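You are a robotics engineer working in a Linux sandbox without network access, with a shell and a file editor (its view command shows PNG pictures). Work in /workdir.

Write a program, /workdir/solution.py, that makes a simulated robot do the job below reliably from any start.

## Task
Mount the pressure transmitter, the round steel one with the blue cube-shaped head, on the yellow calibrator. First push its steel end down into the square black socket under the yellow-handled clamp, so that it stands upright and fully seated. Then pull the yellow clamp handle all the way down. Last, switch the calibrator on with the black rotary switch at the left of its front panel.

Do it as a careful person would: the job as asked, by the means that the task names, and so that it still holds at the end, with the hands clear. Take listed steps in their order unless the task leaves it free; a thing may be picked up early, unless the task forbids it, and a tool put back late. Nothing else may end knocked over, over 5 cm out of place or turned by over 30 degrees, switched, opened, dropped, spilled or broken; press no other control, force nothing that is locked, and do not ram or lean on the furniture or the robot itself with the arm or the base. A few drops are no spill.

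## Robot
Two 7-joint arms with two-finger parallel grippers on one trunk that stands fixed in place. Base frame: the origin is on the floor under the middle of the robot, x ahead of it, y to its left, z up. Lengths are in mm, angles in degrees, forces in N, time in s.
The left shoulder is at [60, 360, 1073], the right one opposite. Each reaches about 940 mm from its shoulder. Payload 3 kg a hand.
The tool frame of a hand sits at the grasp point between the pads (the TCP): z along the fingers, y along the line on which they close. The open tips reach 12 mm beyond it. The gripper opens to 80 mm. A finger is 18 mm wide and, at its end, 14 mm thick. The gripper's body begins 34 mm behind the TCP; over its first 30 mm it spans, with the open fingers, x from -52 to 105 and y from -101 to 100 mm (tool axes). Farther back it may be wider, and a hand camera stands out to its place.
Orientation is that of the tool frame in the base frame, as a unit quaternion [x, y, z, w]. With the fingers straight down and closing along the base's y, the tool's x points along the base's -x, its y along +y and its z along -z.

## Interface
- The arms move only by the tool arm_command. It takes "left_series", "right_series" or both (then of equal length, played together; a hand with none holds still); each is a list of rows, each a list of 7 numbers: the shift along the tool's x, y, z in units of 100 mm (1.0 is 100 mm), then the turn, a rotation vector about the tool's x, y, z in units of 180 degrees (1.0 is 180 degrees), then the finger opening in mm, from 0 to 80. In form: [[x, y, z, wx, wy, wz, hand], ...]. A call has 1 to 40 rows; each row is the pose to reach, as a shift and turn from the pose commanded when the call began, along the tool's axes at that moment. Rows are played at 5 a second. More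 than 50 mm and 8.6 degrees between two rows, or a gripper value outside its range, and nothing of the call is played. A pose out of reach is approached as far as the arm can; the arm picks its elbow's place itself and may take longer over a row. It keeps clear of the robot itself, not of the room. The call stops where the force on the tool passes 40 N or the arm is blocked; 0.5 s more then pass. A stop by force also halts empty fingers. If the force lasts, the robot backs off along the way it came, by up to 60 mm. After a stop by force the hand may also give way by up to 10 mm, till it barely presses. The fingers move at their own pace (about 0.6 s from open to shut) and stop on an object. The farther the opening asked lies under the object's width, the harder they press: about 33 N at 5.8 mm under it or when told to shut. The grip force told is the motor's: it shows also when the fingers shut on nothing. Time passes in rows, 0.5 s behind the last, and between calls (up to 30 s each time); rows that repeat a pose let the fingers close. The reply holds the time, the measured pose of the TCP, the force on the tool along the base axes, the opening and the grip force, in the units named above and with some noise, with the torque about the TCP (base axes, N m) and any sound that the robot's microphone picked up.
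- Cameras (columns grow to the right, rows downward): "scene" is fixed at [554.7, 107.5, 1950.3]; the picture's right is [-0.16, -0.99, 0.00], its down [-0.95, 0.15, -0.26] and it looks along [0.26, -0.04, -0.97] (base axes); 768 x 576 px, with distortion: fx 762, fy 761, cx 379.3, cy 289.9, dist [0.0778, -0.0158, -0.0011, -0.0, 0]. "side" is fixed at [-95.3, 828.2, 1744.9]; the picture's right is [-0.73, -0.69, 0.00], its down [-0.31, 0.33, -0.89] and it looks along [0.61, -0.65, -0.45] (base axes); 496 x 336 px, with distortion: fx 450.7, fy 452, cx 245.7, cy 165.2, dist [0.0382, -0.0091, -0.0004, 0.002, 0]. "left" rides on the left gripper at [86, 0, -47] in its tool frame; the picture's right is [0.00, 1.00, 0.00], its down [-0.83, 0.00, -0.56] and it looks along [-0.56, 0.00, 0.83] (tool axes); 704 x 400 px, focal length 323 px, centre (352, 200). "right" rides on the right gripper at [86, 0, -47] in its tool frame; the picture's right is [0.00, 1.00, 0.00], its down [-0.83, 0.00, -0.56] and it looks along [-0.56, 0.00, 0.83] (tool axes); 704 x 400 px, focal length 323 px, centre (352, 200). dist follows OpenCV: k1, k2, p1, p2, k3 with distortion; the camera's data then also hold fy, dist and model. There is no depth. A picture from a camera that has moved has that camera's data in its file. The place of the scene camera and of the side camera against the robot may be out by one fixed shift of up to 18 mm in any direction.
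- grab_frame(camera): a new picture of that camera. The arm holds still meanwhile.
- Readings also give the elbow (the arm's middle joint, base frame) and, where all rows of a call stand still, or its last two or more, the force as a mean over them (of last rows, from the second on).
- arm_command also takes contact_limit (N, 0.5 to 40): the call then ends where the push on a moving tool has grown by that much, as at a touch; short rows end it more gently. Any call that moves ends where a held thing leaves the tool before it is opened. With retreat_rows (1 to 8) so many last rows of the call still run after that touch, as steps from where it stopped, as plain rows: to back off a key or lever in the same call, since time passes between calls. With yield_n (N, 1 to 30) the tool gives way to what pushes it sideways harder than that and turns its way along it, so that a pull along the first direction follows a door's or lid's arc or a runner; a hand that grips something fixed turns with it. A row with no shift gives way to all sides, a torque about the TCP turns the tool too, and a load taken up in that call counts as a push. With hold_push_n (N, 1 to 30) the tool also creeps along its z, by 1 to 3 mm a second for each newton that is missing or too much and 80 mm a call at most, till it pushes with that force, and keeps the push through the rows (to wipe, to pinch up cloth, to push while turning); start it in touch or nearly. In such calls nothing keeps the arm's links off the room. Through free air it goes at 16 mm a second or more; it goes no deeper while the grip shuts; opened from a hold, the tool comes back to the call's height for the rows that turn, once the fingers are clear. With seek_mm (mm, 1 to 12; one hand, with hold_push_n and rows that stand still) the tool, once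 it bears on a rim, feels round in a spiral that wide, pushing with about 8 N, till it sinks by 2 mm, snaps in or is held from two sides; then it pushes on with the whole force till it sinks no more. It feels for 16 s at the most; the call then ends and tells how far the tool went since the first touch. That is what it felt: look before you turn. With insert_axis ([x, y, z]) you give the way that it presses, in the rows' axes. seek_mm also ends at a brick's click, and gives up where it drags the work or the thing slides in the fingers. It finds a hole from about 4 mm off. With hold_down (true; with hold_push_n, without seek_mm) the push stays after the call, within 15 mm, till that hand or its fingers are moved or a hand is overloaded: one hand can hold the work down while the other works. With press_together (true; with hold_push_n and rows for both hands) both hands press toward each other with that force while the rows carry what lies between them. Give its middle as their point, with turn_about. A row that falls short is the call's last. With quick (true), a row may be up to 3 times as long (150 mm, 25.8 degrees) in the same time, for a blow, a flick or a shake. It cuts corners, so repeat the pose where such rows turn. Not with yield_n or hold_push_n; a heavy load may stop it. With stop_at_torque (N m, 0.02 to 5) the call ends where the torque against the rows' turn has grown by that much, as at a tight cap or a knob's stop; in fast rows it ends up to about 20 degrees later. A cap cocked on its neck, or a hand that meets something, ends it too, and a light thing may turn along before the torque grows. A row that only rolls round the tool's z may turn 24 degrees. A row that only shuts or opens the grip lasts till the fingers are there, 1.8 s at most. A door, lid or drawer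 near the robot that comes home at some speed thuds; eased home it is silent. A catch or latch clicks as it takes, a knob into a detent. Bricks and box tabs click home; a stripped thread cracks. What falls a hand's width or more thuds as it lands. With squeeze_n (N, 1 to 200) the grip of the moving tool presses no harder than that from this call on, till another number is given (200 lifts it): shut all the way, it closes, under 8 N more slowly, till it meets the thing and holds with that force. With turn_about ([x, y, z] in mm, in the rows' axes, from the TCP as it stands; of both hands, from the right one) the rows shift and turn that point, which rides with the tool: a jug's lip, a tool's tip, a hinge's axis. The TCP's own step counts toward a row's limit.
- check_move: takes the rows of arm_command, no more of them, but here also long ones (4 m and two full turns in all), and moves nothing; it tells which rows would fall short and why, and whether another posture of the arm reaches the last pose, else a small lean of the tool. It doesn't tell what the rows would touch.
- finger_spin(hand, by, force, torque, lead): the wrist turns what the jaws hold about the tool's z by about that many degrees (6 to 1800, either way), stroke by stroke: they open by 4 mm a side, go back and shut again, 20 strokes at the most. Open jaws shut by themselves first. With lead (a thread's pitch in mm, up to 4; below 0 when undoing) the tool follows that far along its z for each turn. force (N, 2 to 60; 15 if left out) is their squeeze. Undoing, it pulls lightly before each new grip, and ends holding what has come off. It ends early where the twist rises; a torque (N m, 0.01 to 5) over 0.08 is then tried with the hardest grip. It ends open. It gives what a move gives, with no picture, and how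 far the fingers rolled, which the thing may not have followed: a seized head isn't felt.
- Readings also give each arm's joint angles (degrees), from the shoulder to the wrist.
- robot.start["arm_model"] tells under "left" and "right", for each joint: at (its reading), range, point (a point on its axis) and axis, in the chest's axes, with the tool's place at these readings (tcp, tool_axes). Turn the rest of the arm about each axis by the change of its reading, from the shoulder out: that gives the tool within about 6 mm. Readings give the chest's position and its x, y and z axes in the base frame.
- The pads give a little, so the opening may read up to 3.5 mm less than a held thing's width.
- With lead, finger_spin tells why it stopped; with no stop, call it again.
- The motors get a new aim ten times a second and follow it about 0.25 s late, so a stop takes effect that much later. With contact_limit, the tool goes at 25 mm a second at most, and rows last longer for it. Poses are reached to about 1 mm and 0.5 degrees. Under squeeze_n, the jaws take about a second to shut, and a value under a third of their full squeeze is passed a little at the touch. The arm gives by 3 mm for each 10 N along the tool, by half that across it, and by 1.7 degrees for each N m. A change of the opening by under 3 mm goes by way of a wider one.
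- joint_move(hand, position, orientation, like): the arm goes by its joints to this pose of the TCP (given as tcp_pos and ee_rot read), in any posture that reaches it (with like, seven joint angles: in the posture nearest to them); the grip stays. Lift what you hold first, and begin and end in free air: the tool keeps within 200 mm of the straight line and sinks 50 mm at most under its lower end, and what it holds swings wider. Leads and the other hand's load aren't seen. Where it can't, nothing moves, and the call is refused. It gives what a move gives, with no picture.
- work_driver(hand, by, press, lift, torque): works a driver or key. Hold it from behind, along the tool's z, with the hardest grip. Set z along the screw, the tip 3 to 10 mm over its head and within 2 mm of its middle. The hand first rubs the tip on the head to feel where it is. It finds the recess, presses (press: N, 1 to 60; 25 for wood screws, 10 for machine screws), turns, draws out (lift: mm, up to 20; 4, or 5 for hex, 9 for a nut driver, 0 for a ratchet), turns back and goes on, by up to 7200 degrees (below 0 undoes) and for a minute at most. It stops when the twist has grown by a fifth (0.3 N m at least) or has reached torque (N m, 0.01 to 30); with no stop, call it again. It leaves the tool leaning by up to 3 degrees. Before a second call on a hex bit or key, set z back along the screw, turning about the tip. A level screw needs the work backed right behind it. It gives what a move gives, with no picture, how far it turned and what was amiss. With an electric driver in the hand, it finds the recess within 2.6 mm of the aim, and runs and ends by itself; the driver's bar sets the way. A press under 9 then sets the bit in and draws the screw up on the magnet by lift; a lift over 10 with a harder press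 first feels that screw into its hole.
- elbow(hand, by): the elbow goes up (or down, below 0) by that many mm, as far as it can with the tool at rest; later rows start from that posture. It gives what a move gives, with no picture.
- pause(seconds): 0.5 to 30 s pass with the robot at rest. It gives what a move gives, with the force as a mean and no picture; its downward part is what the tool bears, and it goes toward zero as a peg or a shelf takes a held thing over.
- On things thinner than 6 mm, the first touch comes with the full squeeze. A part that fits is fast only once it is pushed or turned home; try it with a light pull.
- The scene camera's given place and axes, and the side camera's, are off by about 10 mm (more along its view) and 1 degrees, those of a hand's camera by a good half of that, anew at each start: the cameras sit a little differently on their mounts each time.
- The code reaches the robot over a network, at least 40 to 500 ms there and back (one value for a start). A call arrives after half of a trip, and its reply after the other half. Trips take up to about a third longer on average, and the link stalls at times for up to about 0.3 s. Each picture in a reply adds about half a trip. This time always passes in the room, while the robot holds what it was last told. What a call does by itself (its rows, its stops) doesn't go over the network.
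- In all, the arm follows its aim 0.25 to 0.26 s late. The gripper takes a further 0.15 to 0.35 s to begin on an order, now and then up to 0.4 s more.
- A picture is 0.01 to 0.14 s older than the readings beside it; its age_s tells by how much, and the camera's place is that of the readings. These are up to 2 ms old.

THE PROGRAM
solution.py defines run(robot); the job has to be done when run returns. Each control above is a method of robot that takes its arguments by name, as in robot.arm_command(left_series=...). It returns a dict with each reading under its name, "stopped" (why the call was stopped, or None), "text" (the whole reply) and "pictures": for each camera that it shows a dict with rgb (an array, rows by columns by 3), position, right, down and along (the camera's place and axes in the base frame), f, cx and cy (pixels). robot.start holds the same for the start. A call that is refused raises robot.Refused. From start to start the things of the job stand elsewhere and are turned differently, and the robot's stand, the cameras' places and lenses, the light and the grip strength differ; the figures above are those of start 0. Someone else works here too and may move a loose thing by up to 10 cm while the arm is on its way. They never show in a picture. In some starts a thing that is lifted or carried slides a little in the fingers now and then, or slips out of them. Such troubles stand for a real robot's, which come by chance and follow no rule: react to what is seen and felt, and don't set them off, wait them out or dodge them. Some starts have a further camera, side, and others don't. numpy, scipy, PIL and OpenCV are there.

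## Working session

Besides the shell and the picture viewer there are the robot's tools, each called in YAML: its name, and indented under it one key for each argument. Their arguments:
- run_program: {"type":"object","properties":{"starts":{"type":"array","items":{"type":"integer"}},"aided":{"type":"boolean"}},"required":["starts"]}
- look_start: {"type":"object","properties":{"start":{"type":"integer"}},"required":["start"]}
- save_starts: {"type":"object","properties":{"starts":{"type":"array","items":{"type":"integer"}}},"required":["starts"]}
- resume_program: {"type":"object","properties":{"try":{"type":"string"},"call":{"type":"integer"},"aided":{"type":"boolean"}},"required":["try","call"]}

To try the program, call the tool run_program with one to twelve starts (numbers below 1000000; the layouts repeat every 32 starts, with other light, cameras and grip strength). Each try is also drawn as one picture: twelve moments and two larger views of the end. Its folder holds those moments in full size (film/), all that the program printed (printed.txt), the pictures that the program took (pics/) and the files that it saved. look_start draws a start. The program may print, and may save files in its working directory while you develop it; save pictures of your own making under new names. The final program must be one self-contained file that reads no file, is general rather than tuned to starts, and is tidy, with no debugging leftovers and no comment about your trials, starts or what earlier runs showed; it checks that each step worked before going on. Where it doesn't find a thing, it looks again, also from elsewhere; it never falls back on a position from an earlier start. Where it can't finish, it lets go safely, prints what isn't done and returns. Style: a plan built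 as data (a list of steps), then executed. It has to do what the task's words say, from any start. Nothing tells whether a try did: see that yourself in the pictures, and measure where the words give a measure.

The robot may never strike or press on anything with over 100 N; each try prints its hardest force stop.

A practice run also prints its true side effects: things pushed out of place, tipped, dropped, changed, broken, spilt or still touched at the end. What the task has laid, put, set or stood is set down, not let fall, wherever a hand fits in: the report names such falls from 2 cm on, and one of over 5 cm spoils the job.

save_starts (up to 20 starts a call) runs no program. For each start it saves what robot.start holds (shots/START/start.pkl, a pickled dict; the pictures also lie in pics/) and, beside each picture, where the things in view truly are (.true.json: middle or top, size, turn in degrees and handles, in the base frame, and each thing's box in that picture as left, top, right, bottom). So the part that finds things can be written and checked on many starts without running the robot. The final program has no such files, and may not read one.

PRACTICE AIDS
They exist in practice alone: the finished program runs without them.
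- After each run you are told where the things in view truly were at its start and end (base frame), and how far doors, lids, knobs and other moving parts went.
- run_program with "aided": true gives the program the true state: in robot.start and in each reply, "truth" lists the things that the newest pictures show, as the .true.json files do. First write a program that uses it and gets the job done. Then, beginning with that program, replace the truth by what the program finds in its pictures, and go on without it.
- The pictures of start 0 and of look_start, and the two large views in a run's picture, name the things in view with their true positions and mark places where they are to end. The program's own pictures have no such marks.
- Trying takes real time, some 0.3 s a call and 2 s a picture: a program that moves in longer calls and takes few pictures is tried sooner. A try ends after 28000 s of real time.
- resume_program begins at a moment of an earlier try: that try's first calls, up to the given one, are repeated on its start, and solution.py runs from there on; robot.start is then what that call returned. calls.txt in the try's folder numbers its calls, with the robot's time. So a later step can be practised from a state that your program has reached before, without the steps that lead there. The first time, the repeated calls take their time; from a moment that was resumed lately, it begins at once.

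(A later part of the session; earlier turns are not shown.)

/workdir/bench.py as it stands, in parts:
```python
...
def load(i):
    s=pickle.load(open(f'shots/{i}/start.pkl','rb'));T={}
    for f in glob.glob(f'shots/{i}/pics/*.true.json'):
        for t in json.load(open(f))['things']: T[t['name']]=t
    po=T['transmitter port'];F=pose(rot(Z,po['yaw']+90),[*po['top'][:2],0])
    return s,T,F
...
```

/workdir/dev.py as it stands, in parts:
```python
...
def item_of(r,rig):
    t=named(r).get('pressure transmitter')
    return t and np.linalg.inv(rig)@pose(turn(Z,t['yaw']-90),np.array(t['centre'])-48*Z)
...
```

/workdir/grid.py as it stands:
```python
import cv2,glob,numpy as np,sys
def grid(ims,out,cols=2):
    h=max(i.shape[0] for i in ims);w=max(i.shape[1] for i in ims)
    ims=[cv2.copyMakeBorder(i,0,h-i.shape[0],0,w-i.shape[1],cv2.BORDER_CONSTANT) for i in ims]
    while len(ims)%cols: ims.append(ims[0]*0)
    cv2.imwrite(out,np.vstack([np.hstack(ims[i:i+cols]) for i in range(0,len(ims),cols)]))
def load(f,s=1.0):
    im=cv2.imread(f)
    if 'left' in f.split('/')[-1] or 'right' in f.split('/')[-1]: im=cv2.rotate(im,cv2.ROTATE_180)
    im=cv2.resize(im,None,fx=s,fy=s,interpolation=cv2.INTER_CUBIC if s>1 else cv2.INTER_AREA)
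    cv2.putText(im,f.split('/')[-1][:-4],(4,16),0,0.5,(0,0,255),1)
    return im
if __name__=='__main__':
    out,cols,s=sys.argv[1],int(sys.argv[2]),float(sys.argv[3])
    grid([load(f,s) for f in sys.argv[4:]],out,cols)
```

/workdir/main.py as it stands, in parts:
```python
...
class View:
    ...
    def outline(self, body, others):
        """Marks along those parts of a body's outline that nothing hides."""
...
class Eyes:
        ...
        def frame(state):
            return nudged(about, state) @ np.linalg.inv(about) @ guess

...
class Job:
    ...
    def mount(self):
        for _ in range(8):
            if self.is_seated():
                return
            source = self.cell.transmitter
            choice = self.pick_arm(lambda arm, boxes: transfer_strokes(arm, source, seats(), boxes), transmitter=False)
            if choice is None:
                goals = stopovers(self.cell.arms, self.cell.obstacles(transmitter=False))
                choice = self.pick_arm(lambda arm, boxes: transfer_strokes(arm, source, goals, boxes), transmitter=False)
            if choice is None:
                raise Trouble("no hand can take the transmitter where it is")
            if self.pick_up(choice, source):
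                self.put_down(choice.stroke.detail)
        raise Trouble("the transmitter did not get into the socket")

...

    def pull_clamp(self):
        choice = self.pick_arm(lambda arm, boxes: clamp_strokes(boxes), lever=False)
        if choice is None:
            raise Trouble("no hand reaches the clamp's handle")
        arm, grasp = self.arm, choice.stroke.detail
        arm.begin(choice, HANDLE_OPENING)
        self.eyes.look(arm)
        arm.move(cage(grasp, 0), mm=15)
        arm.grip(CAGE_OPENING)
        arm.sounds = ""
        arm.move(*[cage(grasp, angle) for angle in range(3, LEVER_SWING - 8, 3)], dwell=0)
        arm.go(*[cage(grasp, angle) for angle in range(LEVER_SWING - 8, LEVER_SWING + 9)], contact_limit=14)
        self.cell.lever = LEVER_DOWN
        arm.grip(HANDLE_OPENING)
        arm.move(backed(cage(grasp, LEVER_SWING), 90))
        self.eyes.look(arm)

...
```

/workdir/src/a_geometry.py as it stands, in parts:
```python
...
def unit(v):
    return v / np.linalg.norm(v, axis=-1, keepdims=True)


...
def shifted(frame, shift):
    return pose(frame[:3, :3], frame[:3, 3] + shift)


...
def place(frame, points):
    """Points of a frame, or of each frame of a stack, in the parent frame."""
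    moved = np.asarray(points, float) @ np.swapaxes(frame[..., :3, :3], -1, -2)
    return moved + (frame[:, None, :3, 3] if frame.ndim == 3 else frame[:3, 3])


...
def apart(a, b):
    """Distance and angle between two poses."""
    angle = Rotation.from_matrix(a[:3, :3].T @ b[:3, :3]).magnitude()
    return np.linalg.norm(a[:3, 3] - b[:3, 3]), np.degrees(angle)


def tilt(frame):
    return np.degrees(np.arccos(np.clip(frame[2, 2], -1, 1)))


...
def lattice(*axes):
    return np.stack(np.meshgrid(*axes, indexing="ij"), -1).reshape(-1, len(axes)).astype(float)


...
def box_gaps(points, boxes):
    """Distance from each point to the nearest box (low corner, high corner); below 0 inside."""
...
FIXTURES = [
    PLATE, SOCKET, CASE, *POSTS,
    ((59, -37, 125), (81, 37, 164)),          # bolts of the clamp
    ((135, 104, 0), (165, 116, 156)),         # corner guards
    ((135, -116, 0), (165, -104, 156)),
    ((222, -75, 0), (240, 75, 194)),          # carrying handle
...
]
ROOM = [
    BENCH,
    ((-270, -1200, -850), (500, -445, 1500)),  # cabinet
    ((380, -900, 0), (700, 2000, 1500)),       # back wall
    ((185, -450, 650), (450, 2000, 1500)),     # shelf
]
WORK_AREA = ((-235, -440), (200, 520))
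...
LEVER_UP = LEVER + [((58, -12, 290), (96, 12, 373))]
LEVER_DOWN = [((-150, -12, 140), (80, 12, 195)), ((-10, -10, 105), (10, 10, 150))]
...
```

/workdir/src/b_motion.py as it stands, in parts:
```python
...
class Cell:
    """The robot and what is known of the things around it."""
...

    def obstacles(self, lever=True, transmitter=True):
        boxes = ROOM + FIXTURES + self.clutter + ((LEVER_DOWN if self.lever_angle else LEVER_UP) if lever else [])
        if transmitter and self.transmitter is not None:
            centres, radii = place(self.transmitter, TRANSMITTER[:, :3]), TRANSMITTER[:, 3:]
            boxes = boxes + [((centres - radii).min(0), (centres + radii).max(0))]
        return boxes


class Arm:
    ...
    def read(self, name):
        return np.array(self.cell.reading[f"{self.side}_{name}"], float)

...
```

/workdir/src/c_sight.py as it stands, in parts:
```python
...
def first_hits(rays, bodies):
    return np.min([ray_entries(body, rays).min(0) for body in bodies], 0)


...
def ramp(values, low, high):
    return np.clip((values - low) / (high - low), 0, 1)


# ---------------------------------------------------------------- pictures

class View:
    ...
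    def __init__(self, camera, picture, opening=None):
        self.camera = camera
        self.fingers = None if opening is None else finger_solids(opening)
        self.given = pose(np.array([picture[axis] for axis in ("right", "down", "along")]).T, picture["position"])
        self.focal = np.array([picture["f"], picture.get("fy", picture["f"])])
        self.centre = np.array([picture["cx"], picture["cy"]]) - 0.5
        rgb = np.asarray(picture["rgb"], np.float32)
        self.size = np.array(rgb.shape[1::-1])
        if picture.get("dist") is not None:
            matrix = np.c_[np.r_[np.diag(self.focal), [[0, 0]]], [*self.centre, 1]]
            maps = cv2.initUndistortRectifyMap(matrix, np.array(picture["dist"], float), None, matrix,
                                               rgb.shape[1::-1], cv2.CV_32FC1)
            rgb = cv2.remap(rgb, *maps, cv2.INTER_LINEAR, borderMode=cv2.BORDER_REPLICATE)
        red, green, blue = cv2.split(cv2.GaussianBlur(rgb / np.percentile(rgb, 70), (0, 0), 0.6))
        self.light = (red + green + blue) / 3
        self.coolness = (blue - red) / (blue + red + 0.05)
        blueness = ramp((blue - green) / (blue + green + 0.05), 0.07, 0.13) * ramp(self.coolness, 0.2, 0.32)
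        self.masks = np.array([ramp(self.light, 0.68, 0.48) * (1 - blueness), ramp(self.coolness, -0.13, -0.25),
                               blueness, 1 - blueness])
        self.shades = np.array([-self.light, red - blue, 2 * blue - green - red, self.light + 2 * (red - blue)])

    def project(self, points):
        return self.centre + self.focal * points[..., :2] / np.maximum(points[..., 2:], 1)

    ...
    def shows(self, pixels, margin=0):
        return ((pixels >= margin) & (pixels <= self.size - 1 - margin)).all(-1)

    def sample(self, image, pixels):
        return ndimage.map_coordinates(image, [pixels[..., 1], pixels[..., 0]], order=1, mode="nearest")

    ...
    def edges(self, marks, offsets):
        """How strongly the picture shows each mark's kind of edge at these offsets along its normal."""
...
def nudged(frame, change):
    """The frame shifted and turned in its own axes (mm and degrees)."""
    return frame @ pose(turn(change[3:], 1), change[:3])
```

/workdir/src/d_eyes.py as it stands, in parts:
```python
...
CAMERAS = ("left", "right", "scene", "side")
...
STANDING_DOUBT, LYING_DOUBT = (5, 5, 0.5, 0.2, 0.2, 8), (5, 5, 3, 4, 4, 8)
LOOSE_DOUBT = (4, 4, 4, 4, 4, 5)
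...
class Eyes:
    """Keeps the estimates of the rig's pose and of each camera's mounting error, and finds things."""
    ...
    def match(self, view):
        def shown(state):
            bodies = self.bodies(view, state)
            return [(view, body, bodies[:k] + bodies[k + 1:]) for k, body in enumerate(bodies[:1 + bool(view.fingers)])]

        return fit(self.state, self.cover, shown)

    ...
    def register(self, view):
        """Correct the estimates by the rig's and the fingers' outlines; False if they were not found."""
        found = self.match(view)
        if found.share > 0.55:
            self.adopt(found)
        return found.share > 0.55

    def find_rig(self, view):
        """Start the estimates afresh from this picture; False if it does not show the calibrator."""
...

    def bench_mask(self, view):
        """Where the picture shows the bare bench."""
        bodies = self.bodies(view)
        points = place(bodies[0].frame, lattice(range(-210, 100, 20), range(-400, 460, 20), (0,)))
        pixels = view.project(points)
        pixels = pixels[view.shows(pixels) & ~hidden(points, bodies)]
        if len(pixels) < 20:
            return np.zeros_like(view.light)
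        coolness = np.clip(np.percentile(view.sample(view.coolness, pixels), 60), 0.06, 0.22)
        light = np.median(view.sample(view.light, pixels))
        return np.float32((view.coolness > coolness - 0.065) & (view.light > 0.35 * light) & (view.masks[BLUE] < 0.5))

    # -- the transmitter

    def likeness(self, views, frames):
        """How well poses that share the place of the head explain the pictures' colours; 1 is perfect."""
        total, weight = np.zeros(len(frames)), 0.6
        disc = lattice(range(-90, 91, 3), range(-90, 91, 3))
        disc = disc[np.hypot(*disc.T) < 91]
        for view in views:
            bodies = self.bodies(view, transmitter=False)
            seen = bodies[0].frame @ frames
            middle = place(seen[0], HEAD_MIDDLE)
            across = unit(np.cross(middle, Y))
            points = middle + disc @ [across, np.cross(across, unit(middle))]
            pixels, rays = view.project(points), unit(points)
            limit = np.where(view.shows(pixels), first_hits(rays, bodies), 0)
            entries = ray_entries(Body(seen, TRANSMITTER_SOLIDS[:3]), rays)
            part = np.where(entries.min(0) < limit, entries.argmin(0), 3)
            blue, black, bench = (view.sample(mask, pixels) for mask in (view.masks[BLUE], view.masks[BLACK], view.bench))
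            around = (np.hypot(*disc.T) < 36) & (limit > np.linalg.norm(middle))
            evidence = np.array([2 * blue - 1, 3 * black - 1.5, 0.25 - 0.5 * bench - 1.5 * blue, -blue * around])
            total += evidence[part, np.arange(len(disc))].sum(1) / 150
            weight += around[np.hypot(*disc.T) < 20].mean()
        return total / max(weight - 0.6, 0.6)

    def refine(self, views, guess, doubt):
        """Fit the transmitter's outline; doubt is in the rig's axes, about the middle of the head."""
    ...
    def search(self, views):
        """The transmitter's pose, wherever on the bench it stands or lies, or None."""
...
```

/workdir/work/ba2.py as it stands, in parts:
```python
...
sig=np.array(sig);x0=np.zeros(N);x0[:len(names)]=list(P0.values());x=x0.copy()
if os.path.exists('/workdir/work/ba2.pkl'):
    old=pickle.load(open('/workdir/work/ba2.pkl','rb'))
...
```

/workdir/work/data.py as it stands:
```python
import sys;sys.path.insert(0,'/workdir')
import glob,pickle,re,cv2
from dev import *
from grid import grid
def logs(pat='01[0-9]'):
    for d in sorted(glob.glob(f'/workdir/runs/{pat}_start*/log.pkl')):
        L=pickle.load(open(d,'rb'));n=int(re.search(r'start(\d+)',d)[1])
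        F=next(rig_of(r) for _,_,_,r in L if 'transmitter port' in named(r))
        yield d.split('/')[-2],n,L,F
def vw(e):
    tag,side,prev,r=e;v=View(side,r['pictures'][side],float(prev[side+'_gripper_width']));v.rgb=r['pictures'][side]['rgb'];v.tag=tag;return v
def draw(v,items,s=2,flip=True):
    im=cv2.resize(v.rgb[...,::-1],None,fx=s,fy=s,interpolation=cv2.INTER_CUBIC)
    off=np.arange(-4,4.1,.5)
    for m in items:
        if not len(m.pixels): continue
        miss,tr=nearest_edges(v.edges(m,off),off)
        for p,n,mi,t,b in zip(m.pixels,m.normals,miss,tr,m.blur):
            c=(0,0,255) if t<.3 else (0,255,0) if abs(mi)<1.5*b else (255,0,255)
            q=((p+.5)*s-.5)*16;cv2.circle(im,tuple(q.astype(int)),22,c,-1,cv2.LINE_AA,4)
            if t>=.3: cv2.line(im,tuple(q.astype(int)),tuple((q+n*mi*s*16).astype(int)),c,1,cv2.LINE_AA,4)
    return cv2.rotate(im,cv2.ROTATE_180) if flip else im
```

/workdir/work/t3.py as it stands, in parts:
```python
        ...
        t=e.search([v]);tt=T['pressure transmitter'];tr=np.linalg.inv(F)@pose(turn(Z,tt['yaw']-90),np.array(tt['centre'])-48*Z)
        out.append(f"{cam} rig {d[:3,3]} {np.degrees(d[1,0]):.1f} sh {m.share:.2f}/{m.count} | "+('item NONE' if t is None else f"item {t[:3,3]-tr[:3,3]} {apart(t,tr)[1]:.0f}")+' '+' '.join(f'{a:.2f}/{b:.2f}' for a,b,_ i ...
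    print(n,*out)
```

View /workdir/work/a.png

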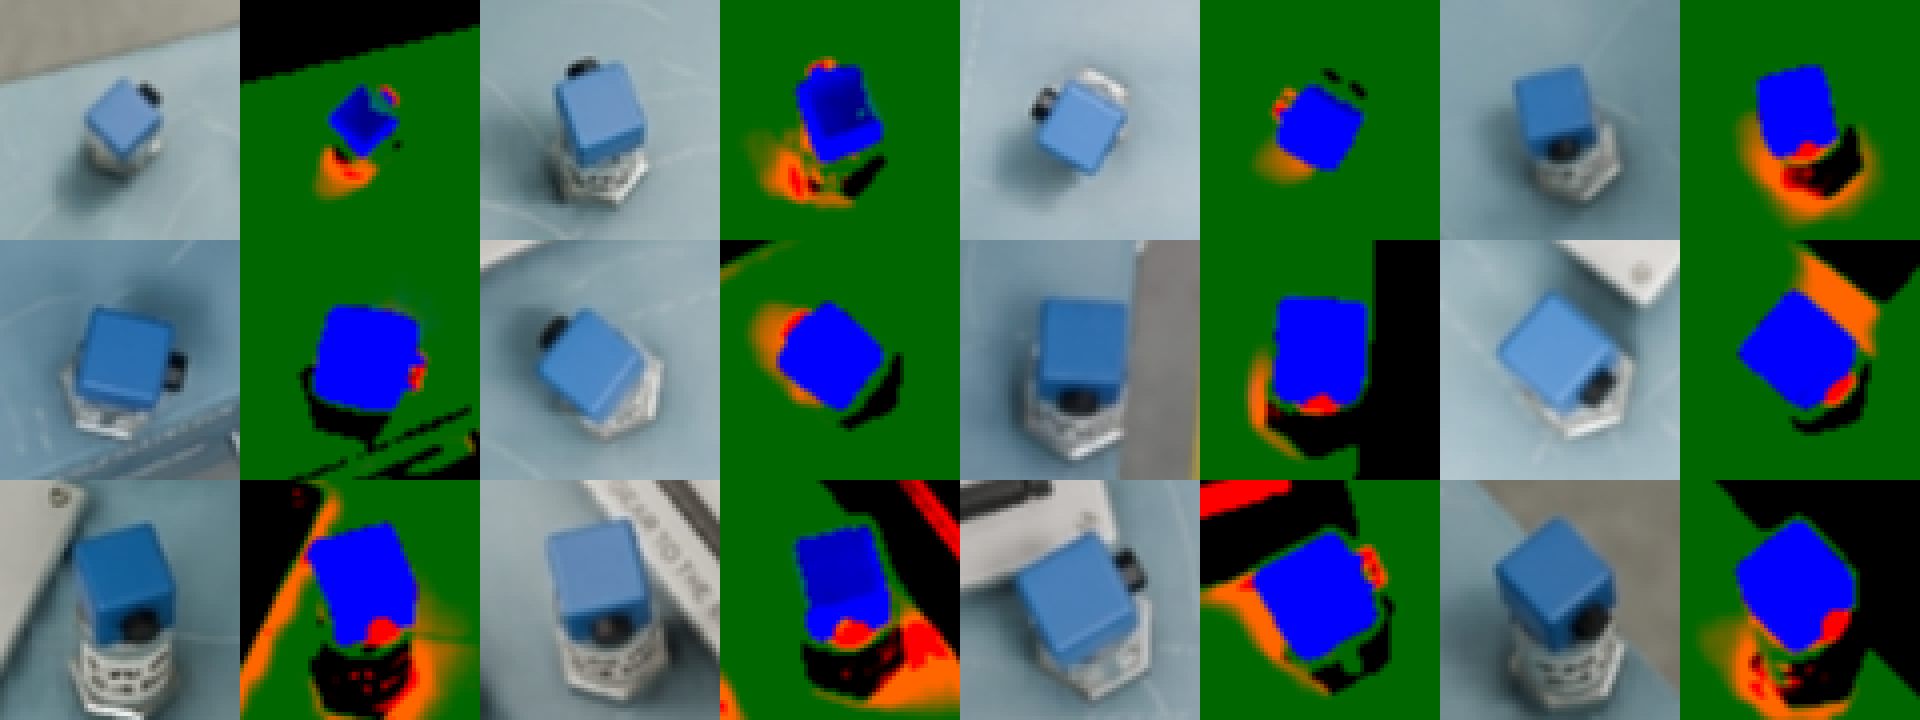

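```bash
cd /workdir; python3 - <<'E'
s=open('src/c_sight.py').read()
a=s.index('        red, green, blue = cv2.split');b=s.index('    def project(')
s=s[:a]+'''        self.classify(cv2.GaussianBlur(rgb / np.percentile(rgb, 70), (0, 0), 0.6))

    def classify(self, rgb):
        """Masks of the colours, judged against the bench's pale blue, and shades that step at their edges."""
        red, green, blue = cv2.split(rgb)
        light = self.light = (red + green + blue) / 3
        coolness, blueness = (blue - red) / (blue + red + 0.1), (blue - green) / (blue + green + 0.2)
        pale = (coolness > 0.05) & (coolness < 0.24) & (green > 1.09 * red) & (light > 0.65)
        usual = [np.median(image[pale]) for image in (coolness, blueness)] if pale.mean() > 0.04 else (0.12, 0.03)
        coolness, blueness = coolness - usual[0], blueness - usual[1]
        deep_blue = ramp(blueness, 0.04, 0.08) * ramp(coolness, 0.04, 0.1)
        self.bench = np.float32((coolness > -0.055) & (light > 0.33) & (deep_blue < 0.5))
        self.masks = np.array([ramp(rgb.max(2), 0.72, 0.5), ramp(coolness, -0.25, -0.37), deep_blue, 1 - deep_blue])
        self.shades = np.array([-light, red - blue, 2 * blue - green - red, light + 2 * (red - blue)])

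'''+s[b:]
open('src/c_sight.py','w').write(s)
s=open('src/d_eyes.py').read()
a=s.index('    def bench_mask');b=s.index('    # -- the transmitter')
s=s[:a]+s[b:]
s=s.replace('''        for view in views:
            view.bench = self.bench_mask(view)
''','')
s=s.replace("[2 * blue - 1, 3 * black - 1.5, 0.25 - 0.5 * bench - 1.5 * blue, -blue * around]","[2 * blue - 1, 4 * black - 2, 0.1 - 0.25 * bench - blue, -blue * around]")
s+='''
    def clutter(self, views):
        """Boxes around whatever stands loose on the bench: what no picture shows to be empty."""
        step, levels = 8, np.arange(4, 130, 10)
        axes = [np.arange(low + 14, high, step) for low, high in zip(*WORK_AREA)]
        shape = len(axes[0]), len(axes[1]), len(levels)
        voxels = lattice(*axes, levels)
        empty, seen = np.zeros(len(voxels), bool), np.zeros(len(voxels), int)
        for view in views:
            bodies = self.bodies(view)
            points = place(bodies[0].frame, voxels)
            pixels = view.project(points)
            clear = view.shows(pixels) & ~empty
            clear[clear] = np.isinf(first_hits(unit(points[clear]), bodies))
            bare = cv2.morphologyEx(view.bench, cv2.MORPH_CLOSE, np.ones((3, 3)))
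            empty[clear] = view.sample(bare, pixels[clear]) > 0.9
            seen += clear
        heights = 10 * np.cumprod(~empty.reshape(shape), 2).sum(2)
        ground = voxels.reshape(*shape, 3)[:, :, 0]
        known = self.cell.obstacles(lever=False, clutter=False)[1:] + [LEADS]
        loose = (heights >= 20) & (seen.reshape(shape)[..., :2].max(2) >= 2) & (box_gaps(ground, known) > 12)
        labels, count = ndimage.label(ndimage.binary_opening(loose, np.ones((2, 2))))
        return [((*(ground[labels == k].min(0)[:2] - step / 2), 0),
                 (*(ground[labels == k].max(0)[:2] + step / 2), np.percentile(heights[labels == k], 80)))
                for k in range(1, count + 1)]
'''
open('src/d_eyes.py','w').write(s)
s=open('src/b_motion.py').read()
s=s.replace('''    def obstacles(self, lever=True, transmitter=True):
        boxes = ROOM + FIXTURES + self.clutter + ((LEVER_DOWN if self.lever_angle else LEVER_UP) if lever else [])
''','''    def obstacles(self, lever=True, transmitter=True, clutter=True):
        boxes = ROOM + FIXTURES + (self.clutter if clutter else [])
        if lever:
            boxes = boxes + (LEVER_DOWN if self.lever_angle else LEVER_UP)
''')
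open('src/b_motion.py','w').write(s)
s=open('src/a_geometry.py').read()
s=s.replace("ROOM = [","LEADS = ((30, -65, 0), (140, 50, 45))\nROOM = [")
open('src/a_geometry.py','w').write(s)
E
cat > work/t5.py <<'E'
from data import *
import time,bench,json
class R: pass
BA=pickle.load(open('/workdir/work/ba2.pkl','rb'))
def start_of(name):
    d=f'/workdir/runs/{name}/pics/';n=int(name.split('start')[1]);return bench.load(n)[0]
ims=[]
for name,n,L,F in logs('01[2-9]'):
    r=R();r.start=s=start_of(name);c=Cell(r);e=Eyes(c);v0=e.view('scene',s);assert e.find_rig(v0)
    F=nudged(F,BA[name,'rig']);views=[v0];print('##',name)
    for k,en in enumerate(L):
        v=vw(en);tr=item_of(en[3],F);t0=time.time()
        if k and L[k-1][0]=='pull_clamp': c.lever_angle=85
        if k>2 and tr is not None: c.transmitter=np.linalg.inv(c.rig)@F@tr
        m=e.match(v);e.register(v)
        d=np.linalg.inv(F)@c.rig;ce=e.state[6:].reshape(-1,6)[CAMERAS.index(v.camera)]-BA[name,v.camera]
        o=f'{k} {v.tag[:6]} sh {m.share:.2f}/{m.count} rig {d[:3,3]} {np.degrees(d[1,0]):.2f} cam {ce[:3]} {np.linalg.norm(ce[3:]):.2f}'
        if k<2: views.append(v)
        if k==1:
            t=c.transmitter=e.search(views);tt=next(item_of(x[3],F) for x in L if item_of(x[3],F) is not None)
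            o+=(' item NONE' if t is None else f" item {(d@t)[:3,3]-tt[:3,3]} {apart(d@t,tt)[1]:.0f}")+' '+' '.join(f'{a:.2f}/{b:.2f}' for a,b,_ in e.last)
            cl=e.clutter(views);im=bench.top(s['pictures']['scene'],F,850,.6,(200,-260),(560,-460),2000)
            for lo,hi in cl:
                cv2.rectangle(im,(int((560-lo[1])*.6),int((200-lo[0])*.6)),(int((560-hi[1])*.6),int((200-hi[0])*.6)),(0,0,255),1);cv2.putText(im,str(int(hi[2])),(int((560-lo[1])*.6),int((200-lo[0])*.6)),0,.4,(0,0,255),1)
            ims.append(im)
        elif v.tag in('pick_up','put_down') and tr is not None:
            g=nudged(np.linalg.inv(d)@tr,np.array([1.5,-1,1,1.5,1.5,3]));t,sh=e.refine([v],g,LOOSE_DOUBT);t2,_=e.refine([v],shifted(np.linalg.inv(d)@tr,(2,-2,0)),STANDING_DOUBT)
            o+=f' | loose {(d@t)[:3,3]-tr[:3,3]} tilt {tilt(t):.1f} ang {apart(d@t,tr)[1]:.1f} sh {sh:.2f} lik {e.likeness([v],t[None])[0]:.2f} | stand {(d@t2)[:3,3]-tr[:3,3]} {apart(d@t2,tr)[1]:.1f}'
        if k<6 or m.share<.7 or k==len(L)-1: print(o,f'{time.time()-t0:.1f}s')
grid(ims,'/workdir/work/a.png',3)
E
python3 work/t5.py
```

```text
## 012_start0
0 look_a sh 0.84/213 rig [-5.6 10.6 -0.5] 0.83 cam [ 4.3 -3.5 -9.4] 0.77 0.2s
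1 look_a sh 0.86/253 rig [ 0.9  0.7 -2. ] 0.40 cam [-0.4  0.1 -0.1] 0.39 item [ 0.7  0.5 -1.8] 1 0.88/0.69 0.89/0.69 0.89/0.69 0.9s
2 pick_u sh 0.91/197 rig [ 0.   0.1 -0.4] 0.07 cam [ 0.2 -0.1 -0.4] 0.08 | loose [-0.1  0.7  0.2] tilt 0.4 ang 1.0 sh 0.86 lik 0.90 | stand [ 0.3 -0.1  0.1] 0.4 0.3s
3 pick_u sh 0.93/107 rig [ 0.   0.1 -0.4] 0.08 cam [ 0.1 -0.  -0.3] 0.07 | loose [-0.5  1.3  1.3] tilt 0.5 ang 1.3 sh 0.72 lik 1.04 | stand [-0.4  1.1  1.2] 0.1 0.3s
4 put_do sh 0.81/119 rig [ 0.   0.2 -0.4] 0.08 cam [ 0.1 -0.  -0.3] 0.05 | loose [-1.2  0.9  1.5] tilt 0.8 ang 0.9 sh 0.79 lik 1.04 | stand [-0.9  0.8  1.4] 0.3 0.2s
5 put_do sh 0.94/205 rig [-0.2  0.2 -0.4] 0.08 cam [ 0.1 -0.  -0.2] 0.07 | loose [-2.1  0.6  0.3] tilt 1.3 ang 1.9 sh 0.89 lik 0.95 | stand [ 0.  -0.4  0.1] 0.2 0.3s
10 switch sh 0.92/222 rig [-0.2  0.2 -0.3] -0.08 cam [ 0.1 -0.  -0.1] 0.09 0.2s
## 012_start13
0 look_a sh 0.89/242 rig [ 0.9  1.  -1.9] 0.15 cam [-0.3  0.2  0.3] 0.21 0.2s
1 look_a sh 0.94/195 rig [ 0.3  0.9 -2.5] 0.21 cam [-0.5  0.4  0.2] 0.36 item [ 1.5  1.1 -2.4] 1 0.94/0.71 0.94/0.71 0.94/0.71 1.0s
2 pick_u sh 0.75/264 rig [ 0.1  0.6 -1.8] 0.14 cam [-0.3  0.4  0.2] 0.27 | loose [1.  4.  0.9] tilt 3.1 ang 3.2 sh 0.74 lik 0.80 | stand [ 0.3  0.2 -0. ] 0.0 0.3s
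3 pick_u sh 0.53/138 rig [ 0.1  0.6 -1.8] 0.14 cam [-0.3  0.4  0.2] 0.27 | loose [0.7 2.  8.7] tilt 2.6 ang 2.7 sh 0.52 lik 0.65 | stand [1.2 7.6 0.1] 2.4 0.2s
4 put_do sh 0.91/102 rig [ 0.1  0.5 -1.5] 0.13 cam [-0.2  0.3  0.1] 0.24 | loose [ 7.  -0.9  0.5] tilt 3.9 ang 3.9 sh 0.78 lik 1.20 | stand [1.5 0.1 0.2] 2.4 0.2s
5 put_do sh 0.96/122 rig [ 0.2  0.5 -1.5] 0.10 cam [-0.2  0.3  0.1] 0.23 | loose [ 5.7  0.8 -1.2] tilt 3.8 ang 3.8 sh 0.78 lik 0.87 | stand [-0.3  0.4 -0.3] 0.8 0.2s
14 switch sh 0.97/188 rig [ 0.1  0.5 -1.3] 0.03 cam [-0.1  0.4  0.2] 0.22 0.2s
## 012_start5
0 look_a sh 0.87/253 rig [ 1.2 -0.6 -3. ] 0.03 cam [ 0.2  0.2 -0.2] 0.33 0.2s
1 look_a sh 0.94/199 rig [ 0.8 -0.6 -3.5] 0.08 cam [ 0.1  0.2 -0.2] 0.36 item [ 0.9 -0.6 -3.4] 1 0.86/0.72 0.86/0.72 0.86/0.72 0.8s
2 pick_u sh 0.90/309 rig [ 0.8 -0.6 -1.8] -0.03 cam [ 0.2 -0.1 -0.3] 0.28 | loose [-0.9 -1.1 -1.2] tilt 1.5 ang 1.5 sh 0.91 lik 0.90 | stand [ 0.4 -0.7 -0.4] 0.2 0.3s
3 pick_u sh 0.83/172 rig [ 0.9 -0.6 -1.8] -0.05 cam [ 0.2 -0.  -0.3] 0.30 | loose [-0.4 -0.7 -0.2] tilt 0.9 ang 0.9 sh 0.77 lik 1.23 | stand [ 0.1 -0.9 -0.1] 1.9 0.3s
4 put_do sh 0.88/156 rig [ 0.8 -0.5 -1.7] 0.00 cam [ 0.2 -0.  -0.2] 0.26 | loose [ 0.1 -1.3 -0.4] tilt 0.5 ang 0.5 sh 0.82 lik 1.31 | stand [ 0.2 -1.3 -0.3] 0.6 0.3s
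5 put_do sh 0.93/215 rig [ 0.8 -0.4 -1.6] 0.00 cam [ 0.1  0.  -0.2] 0.25 | loose [-2.2 -0.8 -0.6] tilt 2.1 ang 3.4 sh 0.89 lik 0.98 | stand [ 1.  -0.4 -0.4] 0.4 0.3s
10 switch sh 0.57/221 rig [ 1.  -0.3 -1.4] 0.01 cam [0.1 0.2 0.1] 0.07 0.2s
11 switch sh 0.64/211 rig [ 0.9 -0.3 -1.4] 0.01 cam [0.1 0.1 0.1] 0.07 0.2s
12 switch sh 0.55/235 rig [ 0.9 -0.3 -1.4] 0.01 cam [0.1 0.2 0.1] 0.08 0.2s
## 012_start7
0 look_a sh 0.89/209 rig [1.6 0.8 0.6] 0.12 cam [-0.2 -0.2  0.4] 0.28 0.2s
1 look_a sh 0.95/267 rig [ 0.6  0.1 -0.2] 0.04 cam [0.1 0.1 0.2] 0.10 item [ 0.7 -0.  -0.2] 0 0.95/0.73 0.97/0.74 0.97/0.74 0.7s
2 pick_u sh 0.92/300 rig [0.2 0.3 0.6] -0.02 cam [ 0.1 -0.   0.1] 0.14 | loose [1.9 1.6 1. ] tilt 1.4 ang 3.6 sh 0.71 lik 1.04 | stand [1.8 0.4 0.6] 0.8 0.3s
3 pick_u sh 0.77/190 rig [0.1 0.3 0.7] -0.01 cam [0.1 0.  0.1] 0.15 | loose [ 0.2 -0.3  2.1] tilt 0.9 ang 1.4 sh 0.72 lik 1.02 | stand [0.3 0.3 1.9] 1.4 0.2s
4 put_do sh 0.84/197 rig [0.  0.2 0.8] -0.06 cam [ 0.2 -0.   0.2] 0.18 | loose [ 0.3 -0.7  2. ] tilt 0.7 ang 0.9 sh 0.84 lik 0.99 | stand [ 0.3 -0.4  1.7] 2.4 0.2s
5 put_do sh 0.87/238 rig [0.1 0.2 0.7] -0.05 cam [ 0.2 -0.   0.1] 0.16 | loose [-1.4 -0.1  1.3] tilt 2.6 ang 2.7 sh 1.00 lik 0.87 | stand [0.6 0.4 0.5] 0.8 0.2s
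10 switch sh 0.94/259 rig [-0.   0.2  0.6] -0.05 cam [ 0.2 -0.   0.1] 0.13 0.2s
## 013_start1
0 look_a sh 0.94/237 rig [ 0.3 -1.7 -1. ] -0.43 cam [0.8 0.3 0.3] 0.44 0.2s
1 look_a sh 0.94/277 rig [ 0.2 -0.1 -0.5] -0.09 cam [0.1 0.2 0.3] 0.11 item [-0.2  0.2 -0.2] 0 0.78/0.81 0.78/0.81 0.78/0.81 0.8s
2 pick_u sh 0.94/274 rig [ 0.2 -0.1  0.4] -0.02 cam [-0.   0.   0.2] 0.07 | loose [ 0.6 -1.4  0.9] tilt 0.7 ang 0.8 sh 0.85 lik 0.90 | stand [ 0.3 -1.1  0.6] 0.3 0.2s
3 pick_u sh 0.93/198 rig [ 0.1 -0.1  0.5] 0.00 cam [-0.   0.   0.2] 0.08 | loose [-0.1  0.1  1.7] tilt 0.1 ang 0.9 sh 0.87 lik 0.99 | stand [-0.2  0.3  1.5] 0.5 0.2s
4 put_do sh 0.90/109 rig [ 0.1 -0.1  0.4] 0.02 cam [-0.1  0.1  0.2] 0.06 | loose [-0.8  0.1  2. ] tilt 0.3 ang 1.0 sh 0.81 lik 1.22 | stand [-0.8  0.1  1.7] 0.3 0.2s
5 put_do sh 0.93/220 rig [0.1 0.  0.4] 0.03 cam [-0.1  0.   0.2] 0.06 | loose [ 0.5 -0.3  1.1] tilt 0.5 ang 0.9 sh 0.96 lik 1.11 | stand [ 0.9 -0.5  0.7] 0.3 0.2s
10 switch sh 0.97/241 rig [0.1 0.1 0.4] -0.04 cam [-0.   0.   0.1] 0.05 0.2s
## 013_start10
0 look_a sh 0.93/196 rig [-0.9 -0.8 -1.4] 0.13 cam [ 0.2  0.4 -0.1] 0.26 0.2s
1 look_a sh 0.93/256 rig [ 0.4  0.1 -0.3] 0.20 cam [-0.3  0.1  0.1] 0.15 item [-0.4 -0.8 -0.2] 0 0.85/0.74 0.84/0.74 0.84/0.74 0.9s
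2 pick_u sh 0.93/192 rig [0.5 0.3 0.2] 0.22 cam [-0.4  0.   0.1] 0.19 | loose [-1.2  1.8 -1.9] tilt 1.5 ang 1.8 sh 0.54 lik 0.86 | stand [-0.1 -1.6  0.3] 0.3 0.2s
3 pick_u sh 0.97/109 rig [0.5 0.3 0.6] 0.18 cam [-0.3  0.   0.1] 0.19 | loose [-0.9  0.2  2. ] tilt 0.7 ang 2.5 sh 0.63 lik 1.26 | stand [-0.2 -0.3  0.2] 0.4 0.2s
4 put_do sh 0.98/195 rig [0.1 0.1 0.5] 0.11 cam [-0.2  0.1  0.2] 0.12 | loose [-0.  -0.1  1.7] tilt 0.3 ang 0.6 sh 0.82 lik 1.39 | stand [ 0.3 -0.1  1.5] 0.2 0.2s
5 put_do sh 0.97/214 rig [0.1 0.1 0.5] 0.13 cam [-0.2  0.1  0.2] 0.12 | loose [-0.4 -0.2  1. ] tilt 1.2 ang 1.7 sh 0.89 lik 1.07 | stand [ 1.8 -1.3  0.5] 0.1 0.2s
10 switch sh 0.93/236 rig [-0.2  0.2  0.6] -0.03 cam [-0.1  0.   0.1] 0.08 0.2s
## 013_start2
0 look_a sh 0.94/208 rig [ 0.8  1.  -0.2] 0.22 cam [-0.3  0.2 -0. ] 0.18 0.2s
1 look_a sh 0.94/264 rig [ 0.5  0.6 -0.3] 0.13 cam [-0.1  0.2 -0. ] 0.10 item [ 1.2  1.1 -0.2] 0 0.87/0.72 0.87/0.72 0.87/0.72 1.0s
2 pick_u sh 0.96/206 rig [0.1 0.5 0.1] 0.03 cam [ 0.1  0.2 -0.1] 0.10 | loose [ 0.3  0.6 -0. ] tilt 0.4 ang 0.6 sh 0.62 lik 0.76 | stand [-0.  -0.  -0.2] 1.2 0.2s
3 pick_u sh 0.93/136 rig [0.  0.6 0.5] -0.04 cam [ 0.1  0.1 -0.1] 0.12 | loose [0.2 0.7 1. ] tilt 0.1 ang 1.5 sh 0.66 lik 1.22 | stand [0.1 0.3 0.8] 1.3 0.2s
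4 put_do sh 0.93/221 rig [-0.   0.3  0.3] -0.03 cam [0.1 0.1 0. ] 0.11 | loose [-0.1  0.3  1. ] tilt 0.4 ang 0.4 sh 0.89 lik 1.30 | stand [0.4 0.2 0.8] 0.3 0.2s
5 put_do sh 0.92/249 rig [-0.   0.3  0.4] -0.03 cam [0.1 0.1 0. ] 0.11 | loose [-0.3 -0.1  1.2] tilt 0.7 ang 1.0 sh 0.78 lik 1.01 | stand [0.8 0.1 0.6] 0.5 0.2s
10 switch sh 0.92/267 rig [-0.   0.2  0.3] -0.03 cam [0.1 0.  0.1] 0.07 0.2s
## 013_start3
0 look_a sh 0.94/220 rig [-1.1 -1.3 -0.7] -0.19 cam [ 0.6  0.2 -0. ] 0.36 0.2s
1 look_a sh 0.92/280 rig [-0.5 -0.  -0.8] 0.00 cam [-0.   0.2  0. ] 0.18 item [-0.7 -0.3 -0.9] 0 0.73/0.67 0.73/0.67 0.73/0.67 1.1s
2 pick_u sh 0.91/162 rig [-0.4 -0.  -1.1] -0.04 cam [0.  0.2 0. ] 0.19 | loose [  0.2 -15.6   2.6] tilt 11.3 ang 11.7 sh 0.53 lik 0.66 | stand [-0.4 -0.9 -0.3] 1.2 0.3s
3 pick_u sh 0.81/105 rig [-0.2  0.1 -1.1] -0.04 cam [0.  0.3 0. ] 0.19 | loose [  1.  -15.5   4.7] tilt 11.2 ang 11.7 sh 0.72 lik 1.29 | stand [-0.2 -0.  -0.7] 0.7 0.2s
4 put_do sh 0.92/182 rig [-0.2 -0.  -1.1] -0.08 cam [0.  0.3 0.1] 0.19 | loose [-0.5 -0.4 -0.7] tilt 0.4 ang 0.4 sh 0.81 lik 1.37 | stand [-0.9 -0.3 -0.5] 0.2 0.3s
5 put_do sh 0.90/234 rig [-0.2 -0.  -1.2] -0.07 cam [0.  0.3 0. ] 0.19 | loose [-0.3 -0.3 -0.5] tilt 0.1 ang 1.1 sh 0.88 lik 1.01 | stand [-0.2 -0.3 -0.4] 0.5 0.2s
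9 switch sh 0.66/232 rig [-0.  -0.1 -0.8] -0.06 cam [-0.   0.2  0.1] 0.10 0.2s
10 switch sh 0.90/250 rig [ 0.  -0.  -0.7] -0.06 cam [-0.1  0.2  0.1] 0.09 0.2s
## 013_start4
0 look_a sh 0.95/218 rig [ 0.1  1.8 -0.1] 0.41 cam [-0.7  0.1 -0.2] 0.39 0.2s
1 look_a sh 0.96/270 rig [ 0.1  0.2 -0.1] 0.13 cam [-0.   0.  -0.1] 0.06 item [ 0.2  0.3 -0.1] 0 0.87/0.68 0.83/0.68 0.73/0.23 0.8s
2 pick_u sh 0.93/237 rig [0.1 0.3 0.5] 0.05 cam [-0. -0.  0.] 0.05 | loose [ 0.3 -0.5  0.6] tilt 1.1 ang 1.1 sh 0.94 lik 0.87 | stand [ 0.7 -0.5  0.4] 0.2 0.3s
3 pick_u sh 0.87/155 rig [0.1 0.3 0.4] 0.09 cam [-0.1  0.   0. ] 0.07 | loose [-0.4 -0.   1.8] tilt 0.5 ang 0.5 sh 0.83 lik 1.03 | stand [ 0.9 -0.1  0.5] 0.3 0.3s
4 put_do sh 0.92/202 rig [-0.   0.3  0.2] 0.08 cam [-0.1  0.1  0. ] 0.05 | loose [-0.9  0.2  2.2] tilt 3.0 ang 3.4 sh 0.80 lik 0.99 | stand [ 1.4 -0.3  0.4] 0.2 0.3s
5 put_do sh 0.91/261 rig [-0.1  0.2  0.2] 0.05 cam [-0.1  0.1  0.1] 0.04 | loose [-0.1  0.1  0.4] tilt 0.8 ang 4.7 sh 0.79 lik 0.76 | stand [ 0.9 -0.2  0.3] 0.5 0.3s
10 switch sh 0.95/249 rig [-0.1  0.1  0.3] -0.01 cam [-0. -0.  0.] 0.04 0.2s
## 013_start6
0 look_a sh 0.95/215 rig [ 0.4 -1.2 -1.6] 0.05 cam [0.6 0.2 0. ] 0.29 0.2s
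1 look_a sh 0.90/261 rig [-0.8 -0.5 -1.8] 0.08 cam [ 0.4  0.3 -0.1] 0.28 item [-1.2 -0.8 -1.4] 2 0.83/0.74 0.83/0.75 0.83/0.74 1.0s
2 pick_u sh 0.93/184 rig [-0.3 -0.2 -0.7] 0.26 cam [-0.1  0.  -0.2] 0.16 | loose [ 0.2 -2.6 -0.3] tilt 0.3 ang 1.6 sh 0.59 lik 0.74 | stand [ 0.3 -3.9 -0.2] 2.9 0.3s
3 pick_u sh 1.00/98 rig [-0.3 -0.2 -0.5] 0.24 cam [-0.   0.1 -0.1] 0.14 | loose [-1.4  0.9  1.7] tilt 1.3 ang 1.3 sh 0.59 lik 0.95 | stand [-0.8  0.7  1.5] 1.6 0.2s
4 troubl sh 0.65/248 rig [-0.2 -0.  -0.6] 0.29 cam [-0.1  0.  -0.3] 0.17 0.2s
5 look_a sh 0.95/216 rig [-0.2 -0.1 -0.6] 0.27 cam [-0.1  0.  -0.2] 0.16 0.2s
6 look_a sh 0.92/262 rig [-0.2 -0.1 -0.6] 0.27 cam [-0.1  0.  -0.2] 0.16 0.2s
## 013_start8
0 look_a sh 0.91/240 rig [ 2.1  1.4 -0.2] -0.11 cam [ 0.2 -0.8  0.3] 0.32 0.2s
1 look_a sh 0.95/182 rig [ 0.8  0.8 -1.4] 0.01 cam [-0.1 -0.4  0. ] 0.10 item [ 0.8  1.3 -1.3] 1 0.85/0.77 0.85/0.78 0.85/0.78 1.2s
2 pick_u sh 0.81/230 rig [ 0.6  0.1 -1.6] -0.23 cam [ 0.4 -0.3  0.1] 0.29 | loose [ 1.5  0.8 -0.3] tilt 1.1 ang 1.1 sh 0.81 lik 1.03 | stand [ 1.1  0.8 -0.3] 0.5 0.3s
3 pick_u sh 0.99/171 rig [ 0.5  0.3 -1.3] -0.22 cam [ 0.3 -0.4  0.2] 0.27 | loose [0.  0.9 0.4] tilt 0.2 ang 0.3 sh 0.80 lik 0.77 | stand [-0.   0.8  0.4] 0.1 0.3s
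4 put_do sh 0.96/122 rig [ 0.3  0.5 -1. ] -0.11 cam [ 0.1 -0.5  0.3] 0.19 | loose [-0.5  0.8  0.1] tilt 0.5 ang 0.9 sh 0.82 lik 0.98 | stand [-0.7  0.7  0.1] 0.2 0.3s
5 put_do sh 0.91/220 rig [ 0.3  0.4 -1. ] -0.10 cam [ 0.1 -0.4  0.3] 0.19 | loose [ 2.2  0.8 -0.3] tilt 1.2 ang 1.5 sh 0.82 lik 1.08 | stand [ 2.1  0.8 -0.1] 0.1 0.3s
10 switch sh 0.94/162 rig [ 0.4  0.2 -1. ] -0.13 cam [ 0.1 -0.4  0.3] 0.15 0.2s
## 013_start9
0 look_a sh 0.92/212 rig [ 1.7  0.4 -0.3] 0.11 cam [-0.3 -0.1  0.4] 0.21 0.2s
1 look_a sh 0.91/268 rig [ 0.3 -0.2 -0.9] 0.05 cam [0.  0.2 0.2] 0.06 item [-0.4 -0.4 -0.8] 1 0.78/0.71 0.78/0.73 0.78/0.70 1.1s
2 pick_u sh 0.78/59 rig [ 0.3 -0.2 -0.9] 0.05 cam [0.  0.2 0.2] 0.06 | loose [0.7 0.9 0.1] tilt 2.2 ang 2.2 sh 0.69 lik 0.79 | stand [-1.1 -1.5 -0. ] 0.6 0.2s
3 pick_u sh 0.83/52 rig [ 0.3 -0.2 -0.9] 0.05 cam [0.  0.2 0.2] 0.06 | loose [0.8 1.1 1.6] tilt 0.7 ang 0.9 sh 0.60 lik 0.90 | stand [0.3 0.8 1.5] 0.1 0.2s
4 put_do sh 0.88/223 rig [ 0.2  0.  -0.1] 0.01 cam [-0.   0.   0.2] 0.05 | loose [-0.3 -0.2  1.9] tilt 0.3 ang 0.7 sh 0.87 lik 1.12 | stand [ 0.1 -0.2  1.7] 0.7 0.3s
5 put_do sh 0.92/264 rig [ 0.2  0.1 -0.1] 0.01 cam [-0.   0.   0.1] 0.06 | loose [-2.5 -0.4  1. ] tilt 2.4 ang 2.6 sh 0.88 lik 0.89 | stand [1.1 0.  0.5] 0.1 0.3s
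10 switch sh 0.92/255 rig [0.1 0.1 0.1] -0.04 cam [0.  0.  0.1] 0.05 0.2s
```

View /workdir/work/a.png

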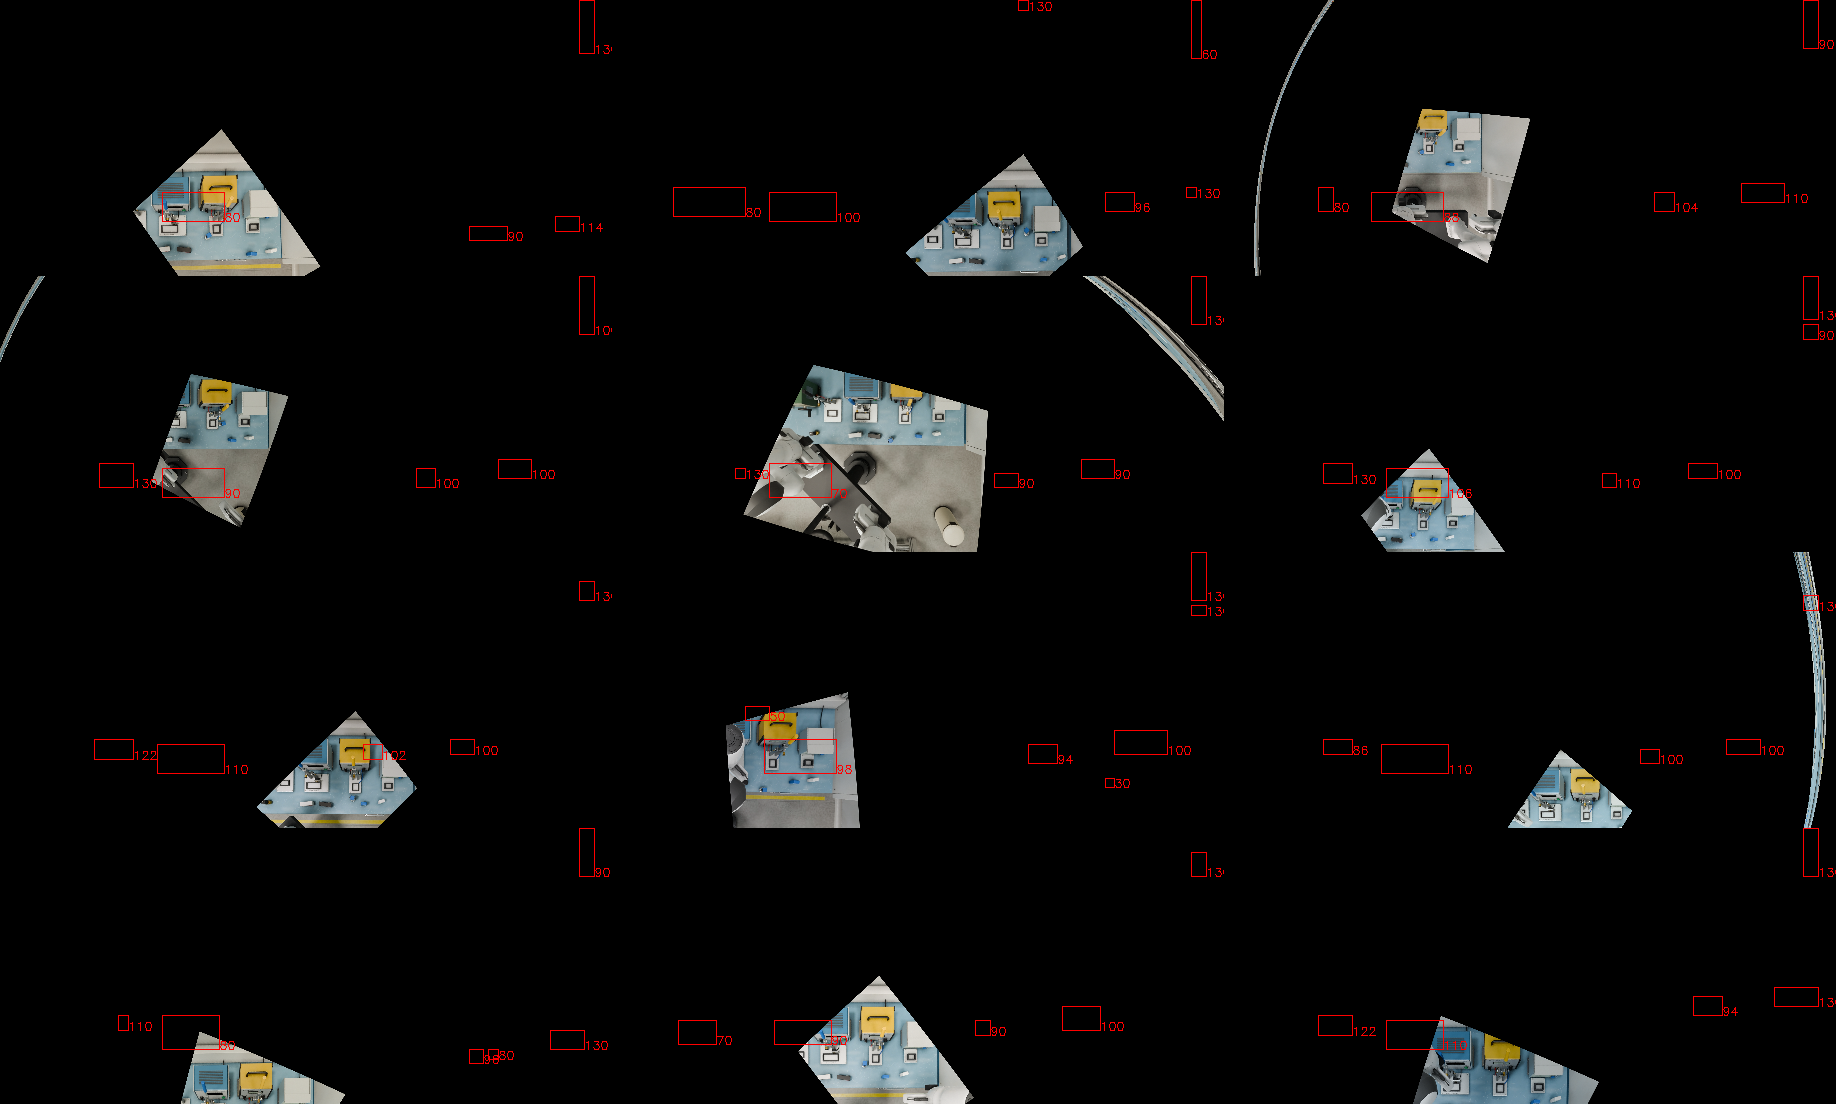

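```bash
cd /workdir; cat > work/t6.py <<'E'
from data import *
BA=pickle.load(open('/workdir/work/ba2.pkl','rb'))
class R: pass
import bench
want=[a.split(':') for a in sys.argv[1:]];ims=[]
for name,n,L,F in logs('01[2-9]'):
    for k,en in enumerate(L):
        if [str(n),str(k)] not in want: continue
        r=R();r.start=bench.load(n)[0];c=Cell(r);e=Eyes(c);e.anchor=F;e.state=np.zeros(30);e.state[:6]=BA[name,'rig'];v=vw(en);i=CAMERAS.index(v.camera);e.state[6+6*i:12+6*i]=BA[name,v.camera]
        tr=item_of(en[3],F);t,sh=e.refine([v],tr,LOOSE_DOUBT);b=e.bodies(v);print(n,k,(t-tr)[:3,3],tilt(t),sh)
        for f in(tr,t): ims.append(draw(v,[v.outline(Body(b[0].frame@f,TRANSMITTER_SOLIDS),b)],2)[:,500:900])
grid(ims,'/workdir/work/a.png',6)
E
python3 work/t6.py 13:3 13:4 13:5 3:2 3:3 4:4
```

```text
13 3 [1.6 8.2 0.1] 4.985064439901198 0.4473684210526316
13 4 [ 6.9 -1.5  0.9] 4.22688532307676 0.7866666666666666
13 5 [ 5.8  0.  -0.7] 4.051231260940864 0.7837837837837838
3 2 [  1.1 -16.6   1.7] 10.935549129996682 0.5428571428571428
3 3 [-0.3 -0.3 -0.8] 0.7104874923426491 0.6012269938650306
4 4 [-1.1 -0.2  2.5] 1.1398525526847072 0.9246575342465754
```

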